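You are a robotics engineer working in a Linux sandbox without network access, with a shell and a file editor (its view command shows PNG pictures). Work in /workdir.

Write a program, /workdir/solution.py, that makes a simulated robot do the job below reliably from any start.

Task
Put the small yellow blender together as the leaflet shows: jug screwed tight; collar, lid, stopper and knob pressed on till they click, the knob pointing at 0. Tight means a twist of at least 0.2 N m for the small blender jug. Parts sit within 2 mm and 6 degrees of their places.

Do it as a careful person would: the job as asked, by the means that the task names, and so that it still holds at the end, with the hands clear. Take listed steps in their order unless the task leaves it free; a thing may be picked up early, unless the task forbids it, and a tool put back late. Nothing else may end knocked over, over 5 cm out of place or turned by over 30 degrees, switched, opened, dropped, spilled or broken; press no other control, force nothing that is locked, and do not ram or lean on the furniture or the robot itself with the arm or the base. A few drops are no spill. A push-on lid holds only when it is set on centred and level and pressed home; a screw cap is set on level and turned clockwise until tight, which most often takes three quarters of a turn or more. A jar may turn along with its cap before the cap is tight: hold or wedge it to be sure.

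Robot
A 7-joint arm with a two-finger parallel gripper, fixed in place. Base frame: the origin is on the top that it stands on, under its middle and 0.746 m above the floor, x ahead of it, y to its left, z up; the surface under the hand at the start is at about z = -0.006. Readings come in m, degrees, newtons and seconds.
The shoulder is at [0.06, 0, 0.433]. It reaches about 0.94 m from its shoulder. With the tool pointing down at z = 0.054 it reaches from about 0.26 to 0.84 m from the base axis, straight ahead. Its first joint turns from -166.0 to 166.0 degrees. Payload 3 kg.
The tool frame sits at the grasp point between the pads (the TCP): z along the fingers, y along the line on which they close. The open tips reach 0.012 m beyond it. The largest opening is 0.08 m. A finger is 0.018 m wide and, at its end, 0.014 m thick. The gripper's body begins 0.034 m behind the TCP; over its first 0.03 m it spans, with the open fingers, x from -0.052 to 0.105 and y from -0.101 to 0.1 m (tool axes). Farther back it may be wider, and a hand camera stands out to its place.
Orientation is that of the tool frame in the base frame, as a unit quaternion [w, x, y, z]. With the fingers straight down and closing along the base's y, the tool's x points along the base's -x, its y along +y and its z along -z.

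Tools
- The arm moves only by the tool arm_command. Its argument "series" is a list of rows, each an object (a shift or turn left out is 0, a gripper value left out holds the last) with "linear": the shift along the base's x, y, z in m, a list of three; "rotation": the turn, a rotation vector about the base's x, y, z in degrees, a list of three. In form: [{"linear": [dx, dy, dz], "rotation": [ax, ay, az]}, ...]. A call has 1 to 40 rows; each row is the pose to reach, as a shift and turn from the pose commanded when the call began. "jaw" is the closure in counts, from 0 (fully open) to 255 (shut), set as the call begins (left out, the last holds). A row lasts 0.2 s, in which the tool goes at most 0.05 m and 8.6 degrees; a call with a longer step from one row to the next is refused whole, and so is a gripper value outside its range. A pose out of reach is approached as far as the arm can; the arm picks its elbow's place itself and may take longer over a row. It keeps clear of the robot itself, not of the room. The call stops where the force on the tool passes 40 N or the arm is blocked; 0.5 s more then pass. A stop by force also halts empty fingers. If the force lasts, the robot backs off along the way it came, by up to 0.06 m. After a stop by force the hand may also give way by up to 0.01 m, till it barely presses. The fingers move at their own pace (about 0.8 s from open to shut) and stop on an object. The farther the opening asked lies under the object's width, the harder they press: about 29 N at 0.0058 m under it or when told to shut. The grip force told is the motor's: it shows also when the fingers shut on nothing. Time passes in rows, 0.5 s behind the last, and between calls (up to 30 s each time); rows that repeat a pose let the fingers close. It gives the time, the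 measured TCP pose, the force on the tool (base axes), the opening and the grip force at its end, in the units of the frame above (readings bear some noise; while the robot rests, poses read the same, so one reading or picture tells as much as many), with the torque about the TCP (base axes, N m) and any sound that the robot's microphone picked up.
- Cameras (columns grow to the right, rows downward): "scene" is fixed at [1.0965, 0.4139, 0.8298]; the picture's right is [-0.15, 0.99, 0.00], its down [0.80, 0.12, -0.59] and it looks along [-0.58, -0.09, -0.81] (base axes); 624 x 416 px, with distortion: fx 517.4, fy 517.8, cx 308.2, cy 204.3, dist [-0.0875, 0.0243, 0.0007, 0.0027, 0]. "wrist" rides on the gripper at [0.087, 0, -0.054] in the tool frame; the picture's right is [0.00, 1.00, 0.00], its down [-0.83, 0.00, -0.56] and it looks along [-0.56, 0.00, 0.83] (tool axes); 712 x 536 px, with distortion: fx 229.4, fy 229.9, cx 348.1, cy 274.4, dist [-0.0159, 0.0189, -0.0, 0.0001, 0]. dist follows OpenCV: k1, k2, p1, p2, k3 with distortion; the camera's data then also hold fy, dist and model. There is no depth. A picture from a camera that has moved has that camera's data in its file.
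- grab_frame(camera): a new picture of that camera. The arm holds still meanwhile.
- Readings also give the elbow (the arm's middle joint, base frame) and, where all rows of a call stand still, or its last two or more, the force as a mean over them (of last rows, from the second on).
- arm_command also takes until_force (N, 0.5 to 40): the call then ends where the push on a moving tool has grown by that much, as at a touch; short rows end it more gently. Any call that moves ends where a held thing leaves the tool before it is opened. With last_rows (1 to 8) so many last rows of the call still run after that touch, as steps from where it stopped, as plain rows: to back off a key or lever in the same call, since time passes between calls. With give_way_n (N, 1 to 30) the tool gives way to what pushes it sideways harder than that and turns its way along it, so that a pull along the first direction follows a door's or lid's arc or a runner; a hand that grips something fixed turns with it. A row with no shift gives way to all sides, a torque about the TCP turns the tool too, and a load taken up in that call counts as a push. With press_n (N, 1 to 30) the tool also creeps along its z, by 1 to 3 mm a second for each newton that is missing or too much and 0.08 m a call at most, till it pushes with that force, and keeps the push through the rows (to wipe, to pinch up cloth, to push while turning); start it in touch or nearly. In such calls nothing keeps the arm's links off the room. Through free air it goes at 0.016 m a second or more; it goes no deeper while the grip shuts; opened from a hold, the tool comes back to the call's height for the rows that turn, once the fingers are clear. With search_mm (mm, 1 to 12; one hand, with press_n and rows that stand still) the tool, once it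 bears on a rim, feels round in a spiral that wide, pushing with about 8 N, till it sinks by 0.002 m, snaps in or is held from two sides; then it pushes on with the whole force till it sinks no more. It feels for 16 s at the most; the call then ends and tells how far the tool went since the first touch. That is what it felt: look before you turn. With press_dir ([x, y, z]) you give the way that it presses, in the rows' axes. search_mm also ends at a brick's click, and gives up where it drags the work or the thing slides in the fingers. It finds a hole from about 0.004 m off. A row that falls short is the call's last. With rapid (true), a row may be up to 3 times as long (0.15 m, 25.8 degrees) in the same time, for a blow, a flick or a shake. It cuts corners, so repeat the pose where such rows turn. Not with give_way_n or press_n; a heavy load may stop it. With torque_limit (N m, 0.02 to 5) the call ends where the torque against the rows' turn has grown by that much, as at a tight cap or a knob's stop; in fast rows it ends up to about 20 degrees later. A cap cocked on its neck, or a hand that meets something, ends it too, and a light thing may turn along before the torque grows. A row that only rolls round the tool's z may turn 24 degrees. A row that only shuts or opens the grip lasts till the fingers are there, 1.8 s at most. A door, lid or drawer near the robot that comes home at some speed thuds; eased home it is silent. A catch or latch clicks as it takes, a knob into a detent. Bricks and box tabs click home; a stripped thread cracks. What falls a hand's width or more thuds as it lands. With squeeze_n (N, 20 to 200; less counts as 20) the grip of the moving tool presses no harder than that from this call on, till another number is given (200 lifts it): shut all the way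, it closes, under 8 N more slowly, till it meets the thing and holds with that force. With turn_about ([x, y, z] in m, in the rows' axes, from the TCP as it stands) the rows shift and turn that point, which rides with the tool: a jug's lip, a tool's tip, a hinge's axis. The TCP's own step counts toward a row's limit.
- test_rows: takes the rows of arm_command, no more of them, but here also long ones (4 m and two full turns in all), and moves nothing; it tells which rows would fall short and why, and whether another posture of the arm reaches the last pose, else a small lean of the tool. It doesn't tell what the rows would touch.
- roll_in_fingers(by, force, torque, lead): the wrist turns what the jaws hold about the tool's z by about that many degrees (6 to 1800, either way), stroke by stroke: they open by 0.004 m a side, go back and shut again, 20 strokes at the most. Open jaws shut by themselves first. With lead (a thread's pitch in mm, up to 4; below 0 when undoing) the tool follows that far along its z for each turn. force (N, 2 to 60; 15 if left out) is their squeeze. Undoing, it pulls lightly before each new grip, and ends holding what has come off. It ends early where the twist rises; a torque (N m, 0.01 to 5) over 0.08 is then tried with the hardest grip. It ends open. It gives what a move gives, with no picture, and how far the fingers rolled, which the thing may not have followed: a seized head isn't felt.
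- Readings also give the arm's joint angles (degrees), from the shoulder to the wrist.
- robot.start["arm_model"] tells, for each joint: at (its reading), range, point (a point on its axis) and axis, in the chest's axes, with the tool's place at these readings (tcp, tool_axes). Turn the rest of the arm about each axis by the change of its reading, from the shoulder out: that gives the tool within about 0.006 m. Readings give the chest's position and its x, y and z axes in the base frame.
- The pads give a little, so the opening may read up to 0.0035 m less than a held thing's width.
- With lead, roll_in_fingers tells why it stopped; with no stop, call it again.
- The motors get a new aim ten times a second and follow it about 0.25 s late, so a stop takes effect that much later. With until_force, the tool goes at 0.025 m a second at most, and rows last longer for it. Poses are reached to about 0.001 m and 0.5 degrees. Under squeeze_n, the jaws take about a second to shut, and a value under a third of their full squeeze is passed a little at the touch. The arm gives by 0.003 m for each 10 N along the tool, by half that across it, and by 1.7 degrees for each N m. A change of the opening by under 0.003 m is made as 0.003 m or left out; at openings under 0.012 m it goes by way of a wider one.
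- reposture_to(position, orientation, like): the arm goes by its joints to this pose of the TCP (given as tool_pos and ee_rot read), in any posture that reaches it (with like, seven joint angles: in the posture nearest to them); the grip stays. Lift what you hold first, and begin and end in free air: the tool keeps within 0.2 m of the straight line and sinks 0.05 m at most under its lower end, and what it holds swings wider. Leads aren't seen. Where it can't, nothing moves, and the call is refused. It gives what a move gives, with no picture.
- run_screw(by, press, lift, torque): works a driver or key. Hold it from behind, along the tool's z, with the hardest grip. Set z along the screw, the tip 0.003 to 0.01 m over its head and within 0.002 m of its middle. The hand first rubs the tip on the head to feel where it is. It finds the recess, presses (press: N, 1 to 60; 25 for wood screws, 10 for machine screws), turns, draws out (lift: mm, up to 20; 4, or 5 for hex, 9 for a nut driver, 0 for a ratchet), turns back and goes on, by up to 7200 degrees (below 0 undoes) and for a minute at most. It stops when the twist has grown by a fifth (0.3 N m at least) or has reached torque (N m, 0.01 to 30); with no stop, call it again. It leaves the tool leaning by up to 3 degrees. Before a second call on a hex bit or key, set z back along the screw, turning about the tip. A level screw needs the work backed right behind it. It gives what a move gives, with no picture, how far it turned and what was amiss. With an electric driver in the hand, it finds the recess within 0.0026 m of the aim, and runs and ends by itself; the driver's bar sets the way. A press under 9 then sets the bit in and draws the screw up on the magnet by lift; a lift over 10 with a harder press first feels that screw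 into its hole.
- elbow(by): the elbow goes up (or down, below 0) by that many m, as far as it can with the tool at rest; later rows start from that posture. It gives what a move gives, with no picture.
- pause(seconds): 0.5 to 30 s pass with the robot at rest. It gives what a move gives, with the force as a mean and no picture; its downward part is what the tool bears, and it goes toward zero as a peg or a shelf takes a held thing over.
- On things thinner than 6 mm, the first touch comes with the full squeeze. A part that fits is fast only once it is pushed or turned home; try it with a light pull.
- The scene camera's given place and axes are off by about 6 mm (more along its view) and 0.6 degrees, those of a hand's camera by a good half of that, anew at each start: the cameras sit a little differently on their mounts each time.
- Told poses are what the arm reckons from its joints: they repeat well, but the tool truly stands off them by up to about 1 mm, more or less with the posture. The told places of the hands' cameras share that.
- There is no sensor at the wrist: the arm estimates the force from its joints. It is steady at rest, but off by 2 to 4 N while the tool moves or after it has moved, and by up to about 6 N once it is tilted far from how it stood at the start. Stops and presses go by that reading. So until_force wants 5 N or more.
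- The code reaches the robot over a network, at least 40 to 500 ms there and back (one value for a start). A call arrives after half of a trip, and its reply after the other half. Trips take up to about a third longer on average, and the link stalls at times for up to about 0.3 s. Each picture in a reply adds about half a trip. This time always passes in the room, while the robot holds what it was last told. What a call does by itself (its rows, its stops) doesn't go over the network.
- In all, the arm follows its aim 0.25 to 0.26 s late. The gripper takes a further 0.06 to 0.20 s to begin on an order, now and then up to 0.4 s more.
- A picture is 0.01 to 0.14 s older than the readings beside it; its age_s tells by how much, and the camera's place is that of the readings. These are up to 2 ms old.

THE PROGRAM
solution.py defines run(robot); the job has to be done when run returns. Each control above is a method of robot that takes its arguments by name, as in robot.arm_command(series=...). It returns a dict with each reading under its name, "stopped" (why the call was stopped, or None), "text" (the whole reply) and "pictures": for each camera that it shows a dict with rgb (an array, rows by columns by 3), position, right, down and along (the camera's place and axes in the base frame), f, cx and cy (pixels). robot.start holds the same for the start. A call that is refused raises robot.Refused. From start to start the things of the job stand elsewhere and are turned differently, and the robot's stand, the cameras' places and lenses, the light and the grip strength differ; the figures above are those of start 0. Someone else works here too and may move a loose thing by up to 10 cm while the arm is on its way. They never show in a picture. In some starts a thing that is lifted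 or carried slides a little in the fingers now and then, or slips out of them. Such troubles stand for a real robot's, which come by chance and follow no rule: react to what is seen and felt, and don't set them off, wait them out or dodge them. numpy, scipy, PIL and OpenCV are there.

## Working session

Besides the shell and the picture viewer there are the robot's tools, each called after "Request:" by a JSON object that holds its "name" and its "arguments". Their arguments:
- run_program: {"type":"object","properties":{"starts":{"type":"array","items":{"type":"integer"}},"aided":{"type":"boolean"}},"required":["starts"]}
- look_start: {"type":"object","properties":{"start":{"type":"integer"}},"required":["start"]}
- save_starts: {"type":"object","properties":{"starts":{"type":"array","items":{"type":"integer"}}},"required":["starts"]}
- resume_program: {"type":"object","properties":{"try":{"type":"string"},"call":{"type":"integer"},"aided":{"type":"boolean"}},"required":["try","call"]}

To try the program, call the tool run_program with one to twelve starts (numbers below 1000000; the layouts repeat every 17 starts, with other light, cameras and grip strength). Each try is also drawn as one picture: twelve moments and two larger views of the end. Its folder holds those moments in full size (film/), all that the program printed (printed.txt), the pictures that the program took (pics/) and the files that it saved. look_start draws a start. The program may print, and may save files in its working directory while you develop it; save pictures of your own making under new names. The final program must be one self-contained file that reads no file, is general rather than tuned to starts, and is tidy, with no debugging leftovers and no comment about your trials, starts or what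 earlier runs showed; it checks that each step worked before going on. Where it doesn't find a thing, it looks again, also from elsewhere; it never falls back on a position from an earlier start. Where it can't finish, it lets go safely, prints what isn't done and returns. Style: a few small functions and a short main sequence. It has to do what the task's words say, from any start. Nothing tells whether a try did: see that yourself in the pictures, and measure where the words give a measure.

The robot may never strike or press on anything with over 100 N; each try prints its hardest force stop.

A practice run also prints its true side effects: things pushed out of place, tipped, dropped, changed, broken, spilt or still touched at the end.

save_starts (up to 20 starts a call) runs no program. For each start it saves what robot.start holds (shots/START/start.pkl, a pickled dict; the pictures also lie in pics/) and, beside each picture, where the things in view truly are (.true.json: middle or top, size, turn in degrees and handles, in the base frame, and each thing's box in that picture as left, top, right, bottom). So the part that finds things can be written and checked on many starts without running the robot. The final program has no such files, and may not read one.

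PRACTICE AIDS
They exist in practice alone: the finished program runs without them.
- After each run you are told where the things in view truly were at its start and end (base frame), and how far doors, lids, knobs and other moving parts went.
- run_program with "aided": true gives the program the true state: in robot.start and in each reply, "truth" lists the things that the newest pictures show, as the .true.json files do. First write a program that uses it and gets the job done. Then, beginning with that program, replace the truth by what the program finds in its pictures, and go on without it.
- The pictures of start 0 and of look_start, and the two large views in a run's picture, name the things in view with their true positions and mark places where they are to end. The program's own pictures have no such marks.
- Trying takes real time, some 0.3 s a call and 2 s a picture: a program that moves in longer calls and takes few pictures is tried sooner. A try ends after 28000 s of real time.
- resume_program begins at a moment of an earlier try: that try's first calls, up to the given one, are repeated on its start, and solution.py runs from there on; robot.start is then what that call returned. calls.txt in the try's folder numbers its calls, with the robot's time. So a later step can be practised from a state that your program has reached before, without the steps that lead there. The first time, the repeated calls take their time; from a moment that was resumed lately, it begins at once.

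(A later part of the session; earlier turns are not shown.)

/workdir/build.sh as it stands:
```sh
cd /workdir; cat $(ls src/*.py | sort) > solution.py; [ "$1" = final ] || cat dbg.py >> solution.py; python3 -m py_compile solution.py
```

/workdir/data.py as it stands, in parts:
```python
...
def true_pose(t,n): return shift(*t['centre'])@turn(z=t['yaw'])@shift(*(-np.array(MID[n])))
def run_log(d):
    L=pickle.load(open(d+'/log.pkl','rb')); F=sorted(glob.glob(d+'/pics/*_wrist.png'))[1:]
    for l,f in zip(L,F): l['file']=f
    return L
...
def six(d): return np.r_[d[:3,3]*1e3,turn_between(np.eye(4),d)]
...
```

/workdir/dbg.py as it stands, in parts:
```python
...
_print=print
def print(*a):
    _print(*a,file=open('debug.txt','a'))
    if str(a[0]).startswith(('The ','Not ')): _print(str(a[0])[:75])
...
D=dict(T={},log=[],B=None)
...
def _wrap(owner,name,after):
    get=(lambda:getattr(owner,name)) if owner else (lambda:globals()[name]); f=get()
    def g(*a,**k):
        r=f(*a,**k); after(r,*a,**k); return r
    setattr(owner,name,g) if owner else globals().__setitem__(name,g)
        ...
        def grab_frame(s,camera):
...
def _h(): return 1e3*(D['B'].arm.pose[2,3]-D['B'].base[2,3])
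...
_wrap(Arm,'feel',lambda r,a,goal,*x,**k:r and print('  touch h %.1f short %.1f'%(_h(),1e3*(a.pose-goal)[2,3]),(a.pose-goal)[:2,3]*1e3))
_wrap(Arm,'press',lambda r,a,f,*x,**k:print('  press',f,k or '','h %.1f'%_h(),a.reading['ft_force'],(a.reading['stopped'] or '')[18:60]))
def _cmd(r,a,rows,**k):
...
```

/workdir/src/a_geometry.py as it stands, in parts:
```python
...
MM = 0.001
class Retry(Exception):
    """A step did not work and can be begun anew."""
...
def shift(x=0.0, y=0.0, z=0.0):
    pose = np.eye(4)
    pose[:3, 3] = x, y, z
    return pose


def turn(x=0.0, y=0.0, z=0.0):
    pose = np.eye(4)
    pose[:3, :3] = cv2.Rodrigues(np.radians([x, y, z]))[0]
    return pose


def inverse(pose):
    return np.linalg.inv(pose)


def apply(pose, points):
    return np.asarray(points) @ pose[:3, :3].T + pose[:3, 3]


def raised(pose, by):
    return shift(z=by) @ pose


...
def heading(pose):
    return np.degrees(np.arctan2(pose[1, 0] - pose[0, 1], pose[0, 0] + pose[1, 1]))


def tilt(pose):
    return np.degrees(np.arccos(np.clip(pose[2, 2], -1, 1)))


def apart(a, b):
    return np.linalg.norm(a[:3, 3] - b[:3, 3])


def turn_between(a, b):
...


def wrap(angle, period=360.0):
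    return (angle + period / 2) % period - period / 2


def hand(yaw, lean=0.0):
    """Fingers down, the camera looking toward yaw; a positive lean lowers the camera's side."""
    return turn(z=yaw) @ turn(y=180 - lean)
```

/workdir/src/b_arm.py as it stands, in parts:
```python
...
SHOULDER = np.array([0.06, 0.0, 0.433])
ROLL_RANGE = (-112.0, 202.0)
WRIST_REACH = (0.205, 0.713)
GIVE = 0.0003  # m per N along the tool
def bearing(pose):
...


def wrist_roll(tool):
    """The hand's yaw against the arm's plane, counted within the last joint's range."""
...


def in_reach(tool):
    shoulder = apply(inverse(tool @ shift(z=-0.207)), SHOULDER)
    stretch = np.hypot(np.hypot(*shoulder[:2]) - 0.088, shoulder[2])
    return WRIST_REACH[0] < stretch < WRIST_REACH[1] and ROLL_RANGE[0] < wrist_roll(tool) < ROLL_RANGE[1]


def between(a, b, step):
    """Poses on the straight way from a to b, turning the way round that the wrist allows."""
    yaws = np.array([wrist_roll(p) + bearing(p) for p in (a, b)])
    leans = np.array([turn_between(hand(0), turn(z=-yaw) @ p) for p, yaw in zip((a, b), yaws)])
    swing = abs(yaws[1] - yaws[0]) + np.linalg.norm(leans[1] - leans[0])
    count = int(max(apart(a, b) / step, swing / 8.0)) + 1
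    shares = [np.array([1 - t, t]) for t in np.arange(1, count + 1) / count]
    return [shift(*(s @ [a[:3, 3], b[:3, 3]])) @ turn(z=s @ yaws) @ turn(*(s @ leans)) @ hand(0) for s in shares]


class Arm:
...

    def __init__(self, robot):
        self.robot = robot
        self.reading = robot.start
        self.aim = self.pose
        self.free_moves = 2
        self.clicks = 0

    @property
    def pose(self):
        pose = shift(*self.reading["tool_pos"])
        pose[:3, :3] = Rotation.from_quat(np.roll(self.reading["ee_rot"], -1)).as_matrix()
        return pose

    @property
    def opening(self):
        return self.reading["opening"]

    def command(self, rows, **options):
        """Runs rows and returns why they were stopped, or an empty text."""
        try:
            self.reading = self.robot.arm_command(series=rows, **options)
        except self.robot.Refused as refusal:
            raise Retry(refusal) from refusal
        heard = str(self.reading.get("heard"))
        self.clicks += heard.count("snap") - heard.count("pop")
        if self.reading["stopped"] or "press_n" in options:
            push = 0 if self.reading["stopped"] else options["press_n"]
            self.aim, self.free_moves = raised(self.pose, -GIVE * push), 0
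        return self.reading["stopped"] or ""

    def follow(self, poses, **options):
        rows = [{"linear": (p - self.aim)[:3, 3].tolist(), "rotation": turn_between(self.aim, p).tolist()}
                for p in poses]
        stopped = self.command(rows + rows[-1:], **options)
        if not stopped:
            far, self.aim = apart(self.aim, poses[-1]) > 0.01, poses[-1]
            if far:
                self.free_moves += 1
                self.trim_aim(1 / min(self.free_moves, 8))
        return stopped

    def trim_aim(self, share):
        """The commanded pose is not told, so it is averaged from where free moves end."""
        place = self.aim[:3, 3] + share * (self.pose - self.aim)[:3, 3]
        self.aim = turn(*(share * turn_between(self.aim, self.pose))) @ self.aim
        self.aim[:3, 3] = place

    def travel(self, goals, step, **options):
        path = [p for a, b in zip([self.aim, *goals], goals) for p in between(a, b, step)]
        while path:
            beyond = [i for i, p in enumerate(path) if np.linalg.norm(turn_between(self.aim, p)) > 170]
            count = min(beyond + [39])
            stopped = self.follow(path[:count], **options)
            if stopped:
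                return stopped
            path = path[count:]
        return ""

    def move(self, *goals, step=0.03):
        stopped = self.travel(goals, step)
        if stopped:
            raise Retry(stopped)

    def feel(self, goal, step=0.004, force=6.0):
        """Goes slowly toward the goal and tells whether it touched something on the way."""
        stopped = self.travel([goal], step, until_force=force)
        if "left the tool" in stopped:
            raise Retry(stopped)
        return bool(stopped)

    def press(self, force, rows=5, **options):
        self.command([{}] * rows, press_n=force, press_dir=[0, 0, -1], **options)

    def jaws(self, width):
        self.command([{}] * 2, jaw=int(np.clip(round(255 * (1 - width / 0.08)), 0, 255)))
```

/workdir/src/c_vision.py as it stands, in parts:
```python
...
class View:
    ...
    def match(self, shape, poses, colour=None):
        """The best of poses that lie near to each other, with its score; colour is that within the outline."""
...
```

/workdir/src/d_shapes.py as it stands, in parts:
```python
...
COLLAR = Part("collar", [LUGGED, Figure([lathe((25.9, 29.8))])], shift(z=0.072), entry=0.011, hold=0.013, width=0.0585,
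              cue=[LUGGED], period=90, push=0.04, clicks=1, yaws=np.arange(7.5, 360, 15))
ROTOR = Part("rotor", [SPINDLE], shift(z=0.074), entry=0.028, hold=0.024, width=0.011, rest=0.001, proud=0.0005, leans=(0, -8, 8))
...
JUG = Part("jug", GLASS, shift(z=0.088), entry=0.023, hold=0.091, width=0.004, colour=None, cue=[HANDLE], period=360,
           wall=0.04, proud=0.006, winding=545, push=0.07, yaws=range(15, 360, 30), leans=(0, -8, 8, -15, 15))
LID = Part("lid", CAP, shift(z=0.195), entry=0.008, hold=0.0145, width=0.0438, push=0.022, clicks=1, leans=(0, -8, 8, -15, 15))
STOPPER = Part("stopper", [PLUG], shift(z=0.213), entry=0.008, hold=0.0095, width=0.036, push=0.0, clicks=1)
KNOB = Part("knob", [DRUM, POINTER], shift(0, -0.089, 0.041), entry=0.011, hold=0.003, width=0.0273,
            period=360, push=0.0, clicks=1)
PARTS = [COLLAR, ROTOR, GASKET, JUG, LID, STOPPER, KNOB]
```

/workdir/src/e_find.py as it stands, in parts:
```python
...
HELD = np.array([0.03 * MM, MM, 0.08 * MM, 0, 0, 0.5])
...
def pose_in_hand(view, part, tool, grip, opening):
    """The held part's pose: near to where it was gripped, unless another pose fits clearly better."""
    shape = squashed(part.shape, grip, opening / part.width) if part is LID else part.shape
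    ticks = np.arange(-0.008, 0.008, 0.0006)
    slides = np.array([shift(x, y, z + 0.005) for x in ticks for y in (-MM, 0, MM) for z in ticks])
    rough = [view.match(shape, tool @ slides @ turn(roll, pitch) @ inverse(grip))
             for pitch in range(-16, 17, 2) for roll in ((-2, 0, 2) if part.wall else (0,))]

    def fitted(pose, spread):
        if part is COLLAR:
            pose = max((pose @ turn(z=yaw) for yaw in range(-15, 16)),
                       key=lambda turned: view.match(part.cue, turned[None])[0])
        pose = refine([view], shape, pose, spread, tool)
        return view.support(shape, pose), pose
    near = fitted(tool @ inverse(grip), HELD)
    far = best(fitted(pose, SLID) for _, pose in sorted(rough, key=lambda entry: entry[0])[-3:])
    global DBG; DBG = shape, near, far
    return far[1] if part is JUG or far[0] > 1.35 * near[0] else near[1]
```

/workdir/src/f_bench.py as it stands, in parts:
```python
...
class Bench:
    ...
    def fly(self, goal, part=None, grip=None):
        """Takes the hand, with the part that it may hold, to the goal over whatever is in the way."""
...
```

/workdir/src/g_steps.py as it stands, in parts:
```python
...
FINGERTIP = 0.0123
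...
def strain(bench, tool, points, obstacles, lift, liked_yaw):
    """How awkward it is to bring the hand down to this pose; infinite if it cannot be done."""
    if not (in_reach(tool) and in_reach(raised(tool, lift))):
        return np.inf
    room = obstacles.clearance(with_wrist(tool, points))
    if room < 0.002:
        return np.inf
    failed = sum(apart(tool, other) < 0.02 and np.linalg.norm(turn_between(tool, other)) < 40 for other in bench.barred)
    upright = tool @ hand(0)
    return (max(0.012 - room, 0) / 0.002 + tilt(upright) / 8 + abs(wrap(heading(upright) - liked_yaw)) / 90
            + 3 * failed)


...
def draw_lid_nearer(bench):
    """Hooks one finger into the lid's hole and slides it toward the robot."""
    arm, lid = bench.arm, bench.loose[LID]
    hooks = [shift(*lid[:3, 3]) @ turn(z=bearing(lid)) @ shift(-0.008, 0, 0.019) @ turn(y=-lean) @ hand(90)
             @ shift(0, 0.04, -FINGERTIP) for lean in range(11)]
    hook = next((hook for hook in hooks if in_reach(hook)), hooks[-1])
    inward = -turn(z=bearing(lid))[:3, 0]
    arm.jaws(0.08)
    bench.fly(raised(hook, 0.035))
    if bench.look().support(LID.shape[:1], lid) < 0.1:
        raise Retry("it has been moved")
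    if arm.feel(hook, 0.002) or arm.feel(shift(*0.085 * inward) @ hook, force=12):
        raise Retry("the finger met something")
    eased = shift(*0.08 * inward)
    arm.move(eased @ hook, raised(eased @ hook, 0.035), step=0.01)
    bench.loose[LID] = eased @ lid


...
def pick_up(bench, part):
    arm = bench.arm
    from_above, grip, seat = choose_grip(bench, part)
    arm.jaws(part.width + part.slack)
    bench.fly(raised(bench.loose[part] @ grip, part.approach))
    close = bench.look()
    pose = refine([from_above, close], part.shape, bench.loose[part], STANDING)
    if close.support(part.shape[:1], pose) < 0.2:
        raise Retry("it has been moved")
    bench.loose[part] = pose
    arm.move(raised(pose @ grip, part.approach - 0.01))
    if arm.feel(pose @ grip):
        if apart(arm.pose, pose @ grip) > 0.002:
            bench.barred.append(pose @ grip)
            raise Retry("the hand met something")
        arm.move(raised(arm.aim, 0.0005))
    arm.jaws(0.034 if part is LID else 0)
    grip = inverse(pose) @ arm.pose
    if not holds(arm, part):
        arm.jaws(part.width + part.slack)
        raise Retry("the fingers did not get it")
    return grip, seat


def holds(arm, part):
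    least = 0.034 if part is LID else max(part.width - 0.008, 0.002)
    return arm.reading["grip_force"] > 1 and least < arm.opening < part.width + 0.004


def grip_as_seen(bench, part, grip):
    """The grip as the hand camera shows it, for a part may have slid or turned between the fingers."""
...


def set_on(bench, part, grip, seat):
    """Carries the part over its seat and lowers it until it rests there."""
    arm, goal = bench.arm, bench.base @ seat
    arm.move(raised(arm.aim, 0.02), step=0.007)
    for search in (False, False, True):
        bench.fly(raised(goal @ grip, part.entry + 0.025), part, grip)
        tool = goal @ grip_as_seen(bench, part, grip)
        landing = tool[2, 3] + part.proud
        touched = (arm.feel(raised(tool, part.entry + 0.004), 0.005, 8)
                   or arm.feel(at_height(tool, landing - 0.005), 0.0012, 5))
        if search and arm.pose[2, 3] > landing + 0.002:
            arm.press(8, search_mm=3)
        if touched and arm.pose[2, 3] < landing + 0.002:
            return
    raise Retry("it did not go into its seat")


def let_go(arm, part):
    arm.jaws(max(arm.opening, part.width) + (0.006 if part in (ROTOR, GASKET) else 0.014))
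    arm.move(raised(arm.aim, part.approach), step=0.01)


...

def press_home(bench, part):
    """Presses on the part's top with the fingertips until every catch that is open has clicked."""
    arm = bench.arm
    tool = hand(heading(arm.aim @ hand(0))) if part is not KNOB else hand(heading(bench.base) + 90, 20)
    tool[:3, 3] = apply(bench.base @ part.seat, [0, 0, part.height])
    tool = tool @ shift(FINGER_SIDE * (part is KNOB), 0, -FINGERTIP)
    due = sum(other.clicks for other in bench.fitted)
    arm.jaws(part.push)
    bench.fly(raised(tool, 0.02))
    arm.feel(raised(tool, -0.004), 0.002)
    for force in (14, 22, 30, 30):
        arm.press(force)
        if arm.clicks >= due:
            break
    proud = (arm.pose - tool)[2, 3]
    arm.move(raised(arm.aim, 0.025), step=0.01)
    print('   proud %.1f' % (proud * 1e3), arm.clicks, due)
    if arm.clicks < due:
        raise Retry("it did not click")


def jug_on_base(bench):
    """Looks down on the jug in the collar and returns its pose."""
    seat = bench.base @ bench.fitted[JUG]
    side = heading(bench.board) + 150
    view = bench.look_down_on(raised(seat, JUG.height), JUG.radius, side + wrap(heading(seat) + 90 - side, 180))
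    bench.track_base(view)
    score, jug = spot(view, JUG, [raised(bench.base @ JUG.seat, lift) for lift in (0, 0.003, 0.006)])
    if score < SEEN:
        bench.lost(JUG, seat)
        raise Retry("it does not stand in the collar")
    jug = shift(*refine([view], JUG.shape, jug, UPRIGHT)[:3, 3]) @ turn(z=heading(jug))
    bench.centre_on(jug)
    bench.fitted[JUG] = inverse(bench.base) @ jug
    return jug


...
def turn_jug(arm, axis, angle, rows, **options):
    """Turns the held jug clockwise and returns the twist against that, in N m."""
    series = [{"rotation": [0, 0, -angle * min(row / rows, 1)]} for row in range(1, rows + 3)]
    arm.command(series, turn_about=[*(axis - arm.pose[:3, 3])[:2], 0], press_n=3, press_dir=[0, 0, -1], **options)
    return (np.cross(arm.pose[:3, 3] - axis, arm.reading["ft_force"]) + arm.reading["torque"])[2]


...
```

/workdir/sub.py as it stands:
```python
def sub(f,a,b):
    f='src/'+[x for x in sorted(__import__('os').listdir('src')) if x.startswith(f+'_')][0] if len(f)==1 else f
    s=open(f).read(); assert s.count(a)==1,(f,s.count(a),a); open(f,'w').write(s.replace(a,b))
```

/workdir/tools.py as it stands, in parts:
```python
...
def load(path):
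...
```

```bash
cd /workdir && cat > t16.py <<'E'
from data import *
L=run_log('runs/020_start2')
def st(tool):
    s=apply(inverse(tool @ shift(z=-0.207)), SHOULDER); return np.hypot(np.hypot(*s[:2]) - 0.088, s[2])
for i,l in enumerate(L):
    if l['part']=='lid': print(i,l['tag'],l['tool'][:3,3]*1e3,round(wrist_roll(l['tool'])),round(tilt(l['tool']@hand(0))),st(l['tool']).round(3),l['file'][-14:])
l=[l for l in L if l['part']=='lid'][1]; lid=l['loose']['lid']
print([st(shift(*lid[:3, 3]) @ turn(z=bearing(lid)) @ shift(-0.008, 0, 0.019) @ turn(y=-lean) @ hand(90) @ shift(0, 0.04, -FINGERTIP)).round(3) for lean in range(0,11,2)])
for s in(4,7):
  for i,l in enumerate(run_log('runs/020_start%d'%s)):
    if l['part']=='lid' and l['tag']=='pick_up': print(s,i,six(inverse(l['tool']@hand(0))@shift(*l['tool'][:3,3])@shift(*(l['loose']['lid']-true_pose(l['truth']['lid'],'lid'))[:3,3]))[:3],l['truth']['lid']['centre'],l['file'][-14:])
E
python3 t16.py; tail -42 runs/020_start2/calls.txt | head -20| tr '\n' ';'
```

```text
31 locate [776.3 338.6 122.9] 201 0 0.712 /178_wrist.png
32 draw_lid_nearer [773.  341.9  67.3] 175 2 0.719 /182_wrist.png
33 locate [761.9 344.8 161. ] 52 18 0.645 /187_wrist.png
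34 locate [767.1 336.2 141.7] 159 9 0.72 /193_wrist.png
35 survey [734.7 297.3 240.7] -25 7 0.638 /196_wrist.png
36 survey [426.5 112.5 239.1] -14 6 0.282 /198_wrist.png
37 locate [772.2 337.7 130.5] 182 4 0.717 /204_wrist.png
38 draw_lid_nearer [767.4 355.7  68.3] 74 11 0.689 /207_wrist.png
39 locate [760.1 353.2 150.6] -6 16 0.651 /213_wrist.png
40 locate [775.5 338.6 125.6] 193 2 0.715 /216_wrist.png
41 draw_lid_nearer [772.3 341.3  83.8] 174 3 0.719 /219_wrist.png
42 locate [762.  343.5 169.8] 56 19 0.641 /225_wrist.png
43 locate [767.4 335.9 157.8] 156 10 0.719 /230_wrist.png
44 draw_lid_nearer [762.6 353.4  92.6] 51 17 0.663 /234_wrist.png
45 locate [777.2 338.3 122.7] 201 0 0.712 /239_wrist.png
46 draw_lid_nearer [774.7 342.   81.3] 181 1 0.719 /242_wrist.png
47 locate [763.4 347.8 153.2] 34 17 0.65 /248_wrist.png
48 locate [768.  338.8 127.4] 144 8 0.719 /251_wrist.png
49 survey [734.7 299.2 231. ] -42 7 0.64 /255_wrist.png
50 survey [426.8 114.7 230.3] -30 6 0.285 /257_wrist.png
51 locate [772.2 339.1 125.3] 171 4 0.719 /262_wrist.png
52 survey [739.2 299.6 228.2] -15 3 0.647 /265_wrist.png
53 survey [430.3 114.3 228.3] -5 3 0.292 /268_wrist.png
[np.float64(0.735), np.float64(0.729), np.float64(0.723), np.float64(0.718), np.float64(0.713), np.float64(0.708)]
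4 30 [ 0.69 -0.08 -1.05] [0.628, 0.494, 0.017] /179_wrist.png
4 32 [ 0.94 -0.17 -1.06] [0.628, 0.494, 0.017] /190_wrist.png
4 34 [ 0.31 -0.52 -1.05] [0.628, 0.495, 0.017] /200_wrist.png
7 36 [-0.94  1.06  0.85] [0.711, -0.421, 0.016] /197_wrist.png
7 38 [-1.39  0.56  0.9 ] [0.711, -0.42, 0.016] /214_wrist.png
7 40 [-1.38  0.63  0.91] [0.711, -0.42, 0.016] /225_wrist.png
7 42 [-0.55  0.03  0.79] [0.71, -0.42, 0.016] /236_wrist.png
7 44 [-0.96  0.07  0.85] [0.711, -0.42, 0.016] /246_wrist.png
185 441.9 s grab_frame;186 446.2 s arm_command;187 447.8 s arm_command;188 449.6 s arm_command;189 449.9 s grab_frame;190 451.5 s arm_command;191 455.7 s arm_command;192 456.0 s grab_frame;193 461.1 s arm_command;194 465.5 s arm_command;195 466.9 s arm_command;196 472.4 s arm_command;197 472.7 s grab_frame;198 474.4 s arm_command;199 476.0 s arm_command;200 476.3 s grab_frame;201 482.0 s arm_command;202 487.2 s arm_command;203 489.4 s arm_command;204 493.6 s arm_command;
```

```bash
cd /workdir && cat > stat.py <<'E'
import sys,glob,re
pat,key=sys.argv[1],sys.argv[2]; out={}
for f in sorted(glob.glob(pat+'/debug.txt')):
    part=None
    for l in open(f):
        m=re.match(r'\[.*?\] ([A-Z]+)',l)
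        if m: part=m.group(1)
        if re.search(key,l) and (len(sys.argv)<4 or part and part.lower() in sys.argv[3]): out.setdefault(part,[]).append(f.split('start')[1].split('/')[0]+':'+re.sub(r'\s+',' ',re.sub(key,'',l)).replace('[ ','[').replace(' ]',']').replace('TRUE','T'))
for k,v in out.items(): print(k,*v,sep='\n ')
E
mv stat.py st.py; python3 st.py 'runs/020*' inspect rotor,gasket; python3 st.py 'runs/020*' 'in hand' collar,gasket,jug,lid,stopper,rotor | awk '{ if (NF==1 || $0 ~ /[ \[-][2-9]\.[0-9]/ || $0 ~ /\] [1-9][0-9]* $/) print }'
```

```text
ROTOR
 0: 0.84 [0.68 -0.4 0.3] base [-0.31 0.04 -0.02] T [0.2 -0. -0.5 3.] 0 
 1: 0.76 [0.53 0.26 0.33] base [-0.3 -0.09 0.01] T [0.5 0.7 -0.5 0.] 0 
 2: 0.57 [0.54 0.15 -0.92] base [-0.24 0.12 -0.04] T [0.5 1. 0.5 0.] 0 
 3: 0.54 [0.55 -0.34 -0.38] base [0.13 0. -0.07] T [-0.4 0.1 0.5 -0.] 0 
 4: 0.62 [0.46 -0.23 -0.23] base [-0.18 0.1 -0.03] T [-0.1 0.7 0.5 -0.] 0 
 5: 0.53 [1.05 0.06 -0.15] base [-0.13 -0.28 -0.08] T [1.2 -0. -0.5 1.] 0 
 6: 0.78 [0.64 -0.04 0.16] base [0.17 0.02 -0.04] T [0. 1. 0.5 0.] 0 
 7: 0.89 [0.23 -0.77 0.12] base [-0.14 0.08 0.02] T [0.5 -0.7 0.5 -1.] 0 
GASKET
 0: 0.84 [0.23 0.24 -16.43] base [-0.33 -0.05 -0.08] T [-0.5 0.7 -0.3 0.] 0 
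 1: 0.69 [-0.67 -0.78 -0.4] base [-0.03 -0.15 0.02] T [-0.2 -0. -0.3 -6.] 0 
 2: 0.74 [-0.3 -0.51 -2.27] base [-0.01 -0.08 -0.03] T [-0.5 -0.7 -0.3 1.] 0 
 3: 0.72 [0.55 -0.91 -0.38] base [0.05 0.01 -0.08] T [0.4 -0.6 -0.3 -2.] 0 
 4: 0.75 [0.35 0.03 -5.06] base [0.07 -0.12 -0.02] T [-0.1 0.7 0.7 2.] 0 
 5: 0.68 [0.02 -1.08 -0.52] base [0.07 -0.21 -0.06] T [0.5 -0.7 -0.3 2.] 0 
 6: 0.76 [-0.24 -1.4 -6.32] base [0.13 -0.18 0.] T [-0.1 -1.2 0.7 1.] 0 
 7: 0.85 [0.6 0.05 -11.07] base [-0.05 0.16 0.06] T [1.4 -0.2 -0.3 4.] 0 
COLLAR
ROTOR
 5: [-0.08 -0.43 -0.33] [0. -0. -0.09] 0.0109 0.89 0.96 T [-0.8 -0.9 1.3] 1 
 6: [-0.02 0.16 0.05] [0. 0. -0.1] 0.011 0.97 0.97 T [-0.6 -0.6 0.4] 1 
 7: [-0.07 0.3 -0.29] [-0. -0. -0.01] 0.0108 0.97 0.99 T [-1.1 0.3 1.] 1 
GASKET
 0: [0.43 -0.67 -0.11] [-0. -0. -1.11] 0.0064 0.72 0.94 T [-0.1 -0.7 -0.4] 1 
 1: [0.09 -1.14 -0.19] [-0. -0. -0.24] 0.0059 0.97 0.98 T [-0.8 -0.1 0.1] 1 
 7: [0.9 -1.02 -0.03] [0. -0. -2.34] 0.006 0.96 0.99 T [-0.6 -0.8 0.6] 1 
JUG
 0: [0.44 -0.45 0.21] [0.56 0.17 0.05] 0.0044 0.74 0.83 T [1.2 -0.4 0.2] 1 
 1: [0.53 0.05 0.04] [0.07 0.12 0.18] 0.0035 0.81 0.80 T [2.3 0.1 0.1] 0 
 3: [-0.63 0.67 -0.33] [-0.25 -0.1 0.24] 0.0038 0.73 0.71 T [1.7 0.9 -0.5] 1 
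 4: [-0.31 0.48 0.68] [-0.1 0.14 0.6] 0.0036 0.79 0.80 T [-0.3 -0.4 0.4] 1 
 5: [-0.13 0.78 -0.21] [-0.45 0.01 0.26] 0.0034 0.78 0.79 T [2.1 0.7 1.1] 1 
LID
 0: [0.12 -0.64 0.05] [-0. 0. 0.18] 0.0431 0.65 0.67 T [0.2 -0.3 0.3] 1 
 3: [0.02 -0.13 0.06] [-0. -0. 1.5] 0.0352 0.78 0.68 T [-0.1 6.3 -1.2] 0 
STOPPER
 0: [-0.04 0.16 -0.36] [0. -0. 0.05] 0.0354 0.98 0.98 T [0.2 -0.4 -0.7] 1 
```

```bash
cd /workdir && python3 - <<'E'
from sub import sub
s=open('src/b_arm.py').read()
a=s.index('def in_reach'); b=s.index('def between')
s=s[:a]+'''def stretch(tool):
    """The distance from the shoulder to the wrist."""
    shoulder = apply(inverse(tool @ shift(z=-0.207)), SHOULDER)
    return np.hypot(np.hypot(*shoulder[:2]) - 0.088, shoulder[2])


def in_reach(tool):
    return WRIST_REACH[0] < stretch(tool) < WRIST_REACH[1] and ROLL_RANGE[0] < wrist_roll(tool) < ROLL_RANGE[1]


def inward(pose):
    return -turn(z=bearing(pose))[:3, 0]


def drawn_in(tool):
    return shift(*1.1 * max(stretch(tool) - WRIST_REACH[1], 0) * inward(tool)) @ tool


def plumb(pose):
    """The way to push for a force straight down, given that the arm yields outward under load."""
    return 0.28 * inward(pose) - [0, 0, 0.96]


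'''+s[b:]
a=s.index('    def command')
s=s[:a]+'''    @property
    def force(self):
        return np.array(self.reading["ft_force"])

    def command(self, rows, **options):
        """Runs rows and returns why they were stopped, or an empty text."""
        try:
            self.reading = self.robot.arm_command(series=rows, **options)
        except self.robot.Refused as refusal:
            raise Retry(refusal) from refusal
        heard = str(self.reading.get("heard"))
        self.snaps += heard.count("snap")
        self.pops += heard.count("pop")
        if self.reading["stopped"]:
            self.aim, self.free_moves = self.pose, 0
        elif "press_n" in options:
            self.aim = shift(*GIVE * options["press_n"] * np.array(options["press_dir"])) @ self.pose
            self.free_moves = 0
        return self.reading["stopped"] or ""

    def follow(self, poses, **options):
        rows = [{"linear": (p - self.aim)[:3, 3].tolist(), "rotation": turn_between(self.aim, p).tolist()}
                for p in poses]
        stopped = self.command(rows + rows[-1:], **options)
        if stopped:
            return stopped
        if apart(self.pose, poses[-1]) > 0.015 or angle_between(self.pose, poses[-1]) > 6:
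            print('   SHORT', self.reading["text"][:300])
            self.aim, self.free_moves = self.pose, 0
            return "the arm fell short"
        far, self.aim = apart(self.aim, poses[-1]) > 0.012, poses[-1]
        if far:
            self.free_moves += 1
            self.trim_aim(1 / min(self.free_moves, 8))
        return ""

    def trim_aim(self, share):
        """The commanded pose is not told, so it is averaged from where free moves end."""
        place = self.aim[:3, 3] + share * (self.pose - self.aim)[:3, 3]
        self.aim = turn(*(share * turn_between(self.aim, self.pose))) @ self.aim
        self.aim[:3, 3] = place

    def travel(self, goals, step, **options):
        path = [drawn_in(p) for a, b in zip([self.aim, *goals], goals) for p in between(a, b, step)]
        while path:
            path = between(self.aim, path[0], 0.04) + path[1:]
            count = min([i for i, p in enumerate(path) if angle_between(self.aim, p) > 170] + [39])
            stopped = self.follow(path[:count], **options)
            if stopped:
                return stopped
            path = path[count:]
        return ""

    def move(self, *goals, step=0.03):
        stopped = self.travel(goals, step)
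        if stopped:
            raise Retry(stopped)

    def feel(self, goal, step=0.004, force=6.0):
        """Goes slowly toward the goal and tells whether it touched something on the way."""
        stopped = self.travel([goal], step, until_force=force)
        if "left the tool" in stopped:
            raise Retry(stopped)
        return bool(stopped)

    def press(self, force, aside=(0.0, 0.0), **options):
        self.command([{"linear": [*aside, 0]}] * 5, press_n=force, press_dir=plumb(self.pose).tolist(), **options)

    def press_till_click(self, free_force):
        """Presses down harder and harder, giving way to side forces, and tells whether a catch took."""
        snaps = self.snaps
        for force in (7, 11, 15, 20, 25, 30, 30):
            side = (self.force - free_force)[:2]
            self.press(force, 0.25 * MM * side * (np.linalg.norm(side) > 1.5))
            if self.snaps > snaps:
                break
        else:
            self.travel([shift(*0.002 * plumb(self.aim)) @ self.aim], 0.0005)
        self.travel([self.pose], 0.002)
        return self.snaps > snaps

    def jaws(self, width):
        self.command([{}] * 2, jaw=int(np.clip(round(255 * (1 - width / 0.08)), 0, 255)))


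'''
s=s.replace('        self.clicks = 0\n','        self.snaps = 0\n        self.pops = 0\n')
open('src/b_arm.py','w').write(s)
sub('a','''def wrap(''','''def angle_between(a, b):
    return np.linalg.norm(turn_between(a, b))


def wrap(''')
sub('g','np.linalg.norm(turn_between(tool, other))','angle_between(tool, other)')
sub('g','''    inward = -turn(z=bearing(lid))[:3, 0]
''','')
sub('g','0.085 * inward)','0.085 * inward(lid))'); sub('g','0.08 * inward)','0.08 * inward(lid))')
sub('g','arm.jaws(0.034 if','arm.jaws(0.033 if'); sub('g','least = 0.034 if','least = 0.03 if')
s=open('src/g_steps.py').read()
a=s.index('def set_on'); b=s.index('def let_go')
s=s[:a]+'''def lower(arm, part, tool, search):
    """Lowers the held part until it rests, and tells whether that is in its seat."""
    landing, free_force = raised(tool, part.proud), arm.force
    touched = (arm.feel(raised(tool, part.entry + 0.004), 0.005, 8) or arm.feel(raised(landing, 0.003), 0.0012, 5)
               or arm.feel(raised(landing, -0.005), 0.0006, 5))
    if search and arm.pose[2, 3] > landing[2, 3] + 0.002:
        arm.press(8, search_mm=3)
    rests = touched and arm.pose[2, 3] < landing[2, 3] + 0.002
    return rests and (part is not KNOB or arm.press_till_click(free_force))


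def set_on(bench, part, grip, seat):
    """Carries the part over its seat and sets it in. Feeling round on the jug would lever the collar off."""
    arm, goal = bench.arm, bench.base @ seat
    arm.move(raised(arm.aim, 0.02), step=0.007)
    for attempt in range(3):
        bench.fly(raised(goal @ grip, part.entry + 0.025), part, grip)
        search = part is KNOB or attempt > 0 and part in (COLLAR, ROTOR)
        if lower(arm, part, goal @ grip_as_seen(bench, part, grip), search):
            return
    raise Retry("it did not go into its seat")


'''+s[b:]
a=s.index('def press_home'); b=s.index('def jug_on_base')
s=s[:a]+'''def press_home(bench, part):
    """Presses on the part's top with the fingertips until it clicks."""
    arm = bench.arm
    top = apply(bench.base @ part.seat, [0, 0, part.height + FINGERTIP])
    tool = shift(*top) @ hand(heading(arm.aim @ hand(0)))
    arm.jaws(part.push)
    bench.fly(raised(tool, 0.02))
    arm.feel(shift(*-0.007 * plumb(tool)) @ tool)
    free_force, snaps = arm.force, arm.snaps
    arm.feel(shift(*0.004 * plumb(tool)) @ tool, 0.0008, 5)
    clicked = arm.snaps > snaps or arm.press_till_click(free_force)
    print('   proud %.1f' % ((arm.pose - tool)[2, 3] * 1e3), arm.snaps - arm.pops, free_force, arm.force)
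    arm.move(raised(arm.aim, 0.025), step=0.01)
    if not clicked:
        raise Retry("it did not click")


'''+s[b:]
open('src/g_steps.py','w').write(s)
sub('g','arm.reading["ft_force"]','arm.force')
sub('d','winding=545, push=0.07,','winding=545,')
sub('d','hold=0.003, width=0.0273,\n            period=360, push=0.0,','hold=0.004, width=0.0273,\n            period=360,')
sub('e','near = fitted(tool @ inverse(grip), HELD)','near = fitted(tool @ inverse(grip), HELD * [1, 1, 1, 0, 0, not part.wall])')
sub('dbg.py',"print('  press',f,k or '','h %.1f'%_h(),a.reading['ft_force'],","print('  press',f,k or '','h %.1f'%_h(),(a.force@turn(z=bearing(a.pose))[:3,:3]).round(1),")
open('dbg.py','a').write('''def _end(r,arm):
    b=D['B']; b.robot.grab_frame(camera='wrist'); b.robot.grab_frame(camera='scene'); _print('catches',arm.snaps-arm.pops,'pops',arm.pops)
_wrap(None,'withdraw',_end)
''')
E
bash build.sh
```

```text
(no output)
```

Request:
{"name": "run_program", "arguments": {"starts": [2,4,6,7,8,9,10,11], "aided": true}}

```text
start 2: the program ran to its end; ended at 529 s after 236 calls; force stops 0; side effects: none; picture: runs/032_start2/film.png
truly, at the start (base frame, m): yellow motor base middle [0.545, 0.206, 0.042], turned 31.0 degrees; steel rotor middle [0.373, 0.008, 0.02], turned 31.0 degrees; rubber gasket middle [0.354, 0.136, 0.009], turned 31.0 degrees; screw collar middle [0.458, 0.059, 0.016], turned 43.0 degrees; small blender jug middle [0.678, 0.317, 0.058], turned 51.0 degrees; small jug lid middle [0.815, 0.378, 0.014], turned 31.0 degrees; white stopper middle [0.809, 0.252, 0.012], turned 31.0 degrees; speed knob middle [0.723, 0.201, 0.009], turned 81.0 degrees; small blender leaflet middle [0.455, 0.517, 0.123], turned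 44.0 degrees; blue drying board middle [0.556, 0.188, 0.0], turned 31.0 degrees
truly, at the end (base frame, m): yellow motor base middle [0.548, 0.207, 0.042], turned 26.0 degrees; steel rotor middle [0.534, 0.233, 0.093], turned 24.0 degrees; rubber gasket middle [0.535, 0.232, 0.086], turned 25.0 degrees; screw collar middle [0.535, 0.233, 0.088], turned 24.0 degrees; small blender jug middle [0.517, 0.223, 0.146], turned 29.0 degrees; small jug lid middle [0.535, 0.233, 0.209], turned 27.0 degrees; white stopper middle [0.535, 0.233, 0.224], turned 13.0 degrees; speed knob middle [0.574, 0.153, 0.05], turned 27.0 degrees; blue drying board middle [0.556, 0.188, 0.0], turned 31.0 degrees
catches 4 pops 1

start 4: the program ran to its end; ended at 530 s after 238 calls; force stops 0; side effects: none; picture: runs/032_start4/film.png
truly, at the start (base frame, m): yellow motor base middle [0.46, 0.324, 0.045], turned 42.0 degrees; steel rotor middle [0.33, 0.095, 0.023], turned 42.0 degrees; rubber gasket middle [0.286, 0.218, 0.013], turned 42.0 degrees; screw collar middle [0.404, 0.163, 0.019], turned 54.0 degrees; small blender jug middle [0.567, 0.459, 0.061], turned 62.0 degrees; small jug lid middle [0.69, 0.547, 0.017], turned 42.0 degrees; white stopper middle [0.709, 0.422, 0.015], turned 42.0 degrees; speed knob middle [0.635, 0.354, 0.012], turned 92.0 degrees; small blender leaflet middle [0.178, 0.491, 0.126], turned 25.0 degrees
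truly, at the end (base frame, m): yellow motor base middle [0.46, 0.324, 0.045], turned 40.0 degrees; steel rotor middle [0.442, 0.347, 0.096], turned 37.0 degrees; rubber gasket middle [0.442, 0.347, 0.09], turned 37.0 degrees; screw collar middle [0.442, 0.347, 0.091], turned 39.0 degrees; small blender jug middle [0.426, 0.333, 0.149], turned 42.0 degrees; small jug lid middle [0.442, 0.347, 0.212], turned 40.0 degrees; white stopper middle [0.442, 0.347, 0.228], turned 9.0 degrees; speed knob middle [0.498, 0.277, 0.053], turned 40.0 degrees; blue drying board middle [0.474, 0.309, 0.003], turned 42.0 degrees
The rotor: stopped in row 7: the held thing left the tool; the commanded po
catches 4 pops 0

start 6: the program ran to its end; ended at 482 s after 254 calls; force stops 0; side effects: none; picture: runs/032_start6/film.png
truly, at the start (base frame, m): yellow motor base middle [0.53, 0.189, 0.045], turned 30.0 degrees; steel rotor middle [0.354, -0.007, 0.023], turned 30.0 degrees; rubber gasket middle [0.337, 0.122, 0.013], turned 30.0 degrees; screw collar middle [0.441, 0.043, 0.019], turned 42.0 degrees; small blender jug middle [0.664, 0.298, 0.061], turned 50.0 degrees; small jug lid middle [0.802, 0.357, 0.017], turned 30.0 degrees; white stopper middle [0.794, 0.232, 0.015], turned 30.0 degrees; speed knob middle [0.708, 0.181, 0.012], turned 80.0 degrees; blue drying board middle [0.54, 0.171, 0.003], turned 30.0 degrees; small blender leaflet middle [0.395, 0.418, 0.126], turned 26.0 degrees
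truly, at the end (base frame, m): yellow motor base middle [0.529, 0.188, 0.045], turned 28.0 degrees; steel rotor middle [0.516, 0.214, 0.096], turned 27.0 degrees; rubber gasket middle [0.516, 0.214, 0.09], turned 27.0 degrees; screw collar middle [0.515, 0.214, 0.091], turned 26.0 degrees; small blender jug middle [0.497, 0.204, 0.149], turned 29.0 degrees; small jug lid middle [0.515, 0.214, 0.212], turned 28.0 degrees; white stopper middle [0.515, 0.214, 0.228], turned 43.0 degrees; speed knob middle [0.558, 0.136, 0.053], turned 28.0 degrees; blue drying board middle [0.54, 0.171, 0.003], turned 30.0 degrees; small blender leaflet middle [0.395, 0.418, 0.126], turned 26.0 degrees
The lid: stopped in row 4: the held thing left the tool; the commanded pose
The lid: stopped in row 3: the held thing left the tool; the commanded pose
The lid: stopped in row 4: the held thing left the tool; the commanded pose
catches 4 pops 2

start 7: the program ran to its end; ended at 502 s after 251 calls; force stops 0; side effects: none; picture: runs/032_start7/film.png
truly, at the start (base frame, m): yellow motor base middle [0.44, -0.34, 0.045], turned -31.0 degrees; steel rotor middle [0.184, -0.283, 0.022], turned -31.0 degrees; rubber gasket middle [0.288, -0.205, 0.012], turned -31.0 degrees; screw collar middle [0.27, -0.334, 0.018], turned -19.0 degrees; small blender jug middle [0.601, -0.404, 0.061], turned -11.0 degrees; small jug lid middle [0.72, -0.496, 0.016], turned -31.0 degrees; white stopper middle [0.607, -0.55, 0.015], turned -31.0 degrees; speed knob middle [0.521, -0.499, 0.012], turned 19.0 degrees; small blender leaflet middle [0.557, -0.075, 0.126], turned -43.0 degrees; blue drying board middle [0.43, -0.358, 0.003], turned -31.0 degrees
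truly, at the end (base frame, m): yellow motor base middle [0.438, -0.34, 0.045], turned -31.0 degrees; steel rotor middle [0.454, -0.315, 0.096], turned -34.0 degrees; rubber gasket middle [0.453, -0.316, 0.089], turned -35.0 degrees; screw collar middle [0.453, -0.316, 0.091], turned -33.0 degrees; small blender jug middle [0.436, -0.305, 0.149], turned -31.0 degrees; small jug lid middle [0.453, -0.316, 0.212], turned -30.0 degrees; white stopper middle [0.453, -0.316, 0.227], turned -40.0 degrees; speed knob middle [0.407, -0.392, 0.052], turned -31.0 degrees; blue drying board middle [0.43, -0.358, 0.003], turned -31.0 degrees; small blender leaflet middle [0.557, -0.075, 0.126], turned -43.0 degrees
The collar: stopped in row 4: the held thing left the tool; the commanded p
The collar: it has been moved
catches 4 pops 2

start 8: the program ran to its end; ended at 502 s after 242 calls; force stops 0; side effects: none; picture: runs/032_start8/film.png
truly, at the start (base frame, m): yellow motor base middle [0.433, 0.366, 0.048], turned 49.0 degrees; steel rotor middle [0.329, 0.125, 0.026], turned 49.0 degrees; rubber gasket middle [0.272, 0.242, 0.015], turned 49.0 degrees; screw collar middle [0.395, 0.2, 0.022], turned 61.0 degrees; small blender jug middle [0.525, 0.512, 0.064], turned 69.0 degrees; small jug lid middle [0.637, 0.612, 0.02], turned 49.0 degrees; white stopper middle [0.67, 0.491, 0.018], turned 49.0 degrees; speed knob middle [0.604, 0.415, 0.015], turned 99.0 degrees; blue drying board middle [0.449, 0.352, 0.006], turned 49.0 degrees
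truly, at the end (base frame, m): yellow motor base middle [0.433, 0.366, 0.048], turned 49.0 degrees; steel rotor middle [0.41, 0.384, 0.099], turned 50.0 degrees; rubber gasket middle [0.411, 0.384, 0.092], turned 50.0 degrees; screw collar middle [0.411, 0.385, 0.094], turned 47.0 degrees; small blender jug middle [0.399, 0.368, 0.152], turned 54.0 degrees; small jug lid middle [0.411, 0.385, 0.215], turned 48.0 degrees; white stopper middle [0.411, 0.385, 0.23], turned 34.0 degrees; speed knob middle [0.478, 0.326, 0.056], turned 48.0 degrees; blue drying board middle [0.449, 0.352, 0.006], turned 49.0 degrees
catches 4 pops 1

start 9: the program ran to its end; ended at 753 s after 321 calls; force stops 0; side effects: none; picture: runs/032_start9/film.png
truly, at the start (base frame, m): yellow motor base middle [0.416, 0.386, 0.05], turned 53.0 degrees; steel rotor middle [0.329, 0.138, 0.028], turned 53.0 degrees; rubber gasket middle [0.264, 0.251, 0.018], turned 53.0 degrees; screw collar middle [0.39, 0.218, 0.024], turned 65.0 degrees; small blender jug middle [0.499, 0.538, 0.066], turned 73.0 degrees; small jug lid middle [0.604, 0.646, 0.022], turned 53.0 degrees; white stopper middle [0.644, 0.527, 0.02], turned 53.0 degrees; speed knob middle [0.584, 0.447, 0.017], turned 103.0 degrees; small blender leaflet middle [0.215, 0.583, 0.132], turned 57.0 degrees
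truly, at the end (base frame, m): yellow motor base middle [0.416, 0.387, 0.05], turned 53.0 degrees; steel rotor middle [0.393, 0.404, 0.101], turned 50.0 degrees; rubber gasket middle [0.392, 0.404, 0.095], turned 52.0 degrees; screw collar middle [0.393, 0.404, 0.096], turned 51.0 degrees; small blender jug middle [0.381, 0.387, 0.154], turned 55.0 degrees; small jug lid middle [0.393, 0.404, 0.217], turned 8.0 degrees; white stopper middle [0.393, 0.404, 0.233], turned 46.0 degrees; speed knob middle [0.464, 0.351, 0.058], turned 53.0 degrees; blue drying board middle [0.433, 0.373, 0.008], turned 53.0 degrees; small blender leaflet middle [0.215, 0.583, 0.132], turned 57.0 degrees
The lid: it did not go into its seat
The lid: it did not go into its seat
The lid: it did not go into its seat
catches 4 pops 1

start 10: the program ran to its end; ended at 335 s after 170 calls; force stops 0; side effects: none; picture: runs/032_start10/film.png
truly, at the start (base frame, m): yellow motor base middle [0.497, 0.294, 0.045], turned 39.0 degrees; steel rotor middle [0.353, 0.075, 0.022], turned 39.0 degrees; rubber gasket middle [0.317, 0.199, 0.012], turned 39.0 degrees; screw collar middle [0.431, 0.137, 0.018], turned 51.0 degrees; small blender jug middle [0.613, 0.422, 0.061], turned 59.0 degrees; small jug lid middle [0.741, 0.502, 0.016], turned 39.0 degrees; white stopper middle [0.752, 0.377, 0.015], turned 39.0 degrees; speed knob middle [0.674, 0.314, 0.012], turned 89.0 degrees; small blender leaflet middle [0.313, 0.535, 0.126], turned 46.0 degrees; blue drying board middle [0.51, 0.278, 0.003], turned 39.0 degrees
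truly, at the end (base frame, m): yellow motor base middle [0.497, 0.294, 0.045], turned 39.0 degrees; steel rotor middle [0.479, 0.317, 0.096], turned 37.0 degrees; screw collar middle [0.48, 0.317, 0.091], turned 38.0 degrees; small blender jug middle [0.462, 0.306, 0.15], turned 30.0 degrees; small jug lid middle [0.747, 0.575, 0.016], turned 38.0 degrees; white stopper middle [0.752, 0.376, 0.015], turned 39.0 degrees; speed knob middle [0.674, 0.314, 0.012], turned 89.0 degrees
The collar: stopped in row 4: the held thing left the tool; the commanded p
The lid: it has been moved
The lid: no place to look from
The lid: no place to look from
The lid: no place to look from
The lid: no place to look from
The lid: no place to look from
Not done: lid, stopper, knob (the lid would not go on)
catches 0 pops 2

start 11: the program ran to its end; ended at 439 s after 224 calls; force stops 0; side effects: none; picture: runs/032_start11/film.png
truly, at the start (base frame, m): yellow motor base middle [0.532, 0.242, 0.043], turned 29.0 degrees; steel rotor middle [0.354, 0.048, 0.021], turned 29.0 degrees; rubber gasket middle [0.339, 0.177, 0.01], turned 29.0 degrees; screw collar middle [0.441, 0.097, 0.017], turned 41.0 degrees; small blender jug middle [0.668, 0.349, 0.059], turned 49.0 degrees; small jug lid middle [0.807, 0.406, 0.015], turned 29.0 degrees; white stopper middle [0.797, 0.281, 0.013], turned 29.0 degrees; speed knob middle [0.71, 0.232, 0.01], turned 79.0 degrees; blue drying board middle [0.543, 0.223, 0.001], turned 29.0 degrees
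truly, at the end (base frame, m): yellow motor base middle [0.533, 0.242, 0.043], turned 29.0 degrees; steel rotor middle [0.519, 0.267, 0.094], turned 30.0 degrees; rubber gasket middle [0.519, 0.266, 0.087], turned 36.0 degrees; screw collar middle [0.518, 0.267, 0.089], turned 29.0 degrees; small blender jug middle [0.501, 0.256, 0.147], turned 33.0 degrees; small jug lid middle [0.518, 0.267, 0.21], turned 29.0 degrees; white stopper middle [0.518, 0.267, 0.225], turned 14.0 degrees; speed knob middle [0.562, 0.189, 0.051], turned 29.0 degrees; blue drying board middle [0.543, 0.223, 0.001], turned 29.0 degrees; small blender leaflet middle [0.382, 0.466, 0.124], turned 32.0 degrees
catches 3 pops 2
```

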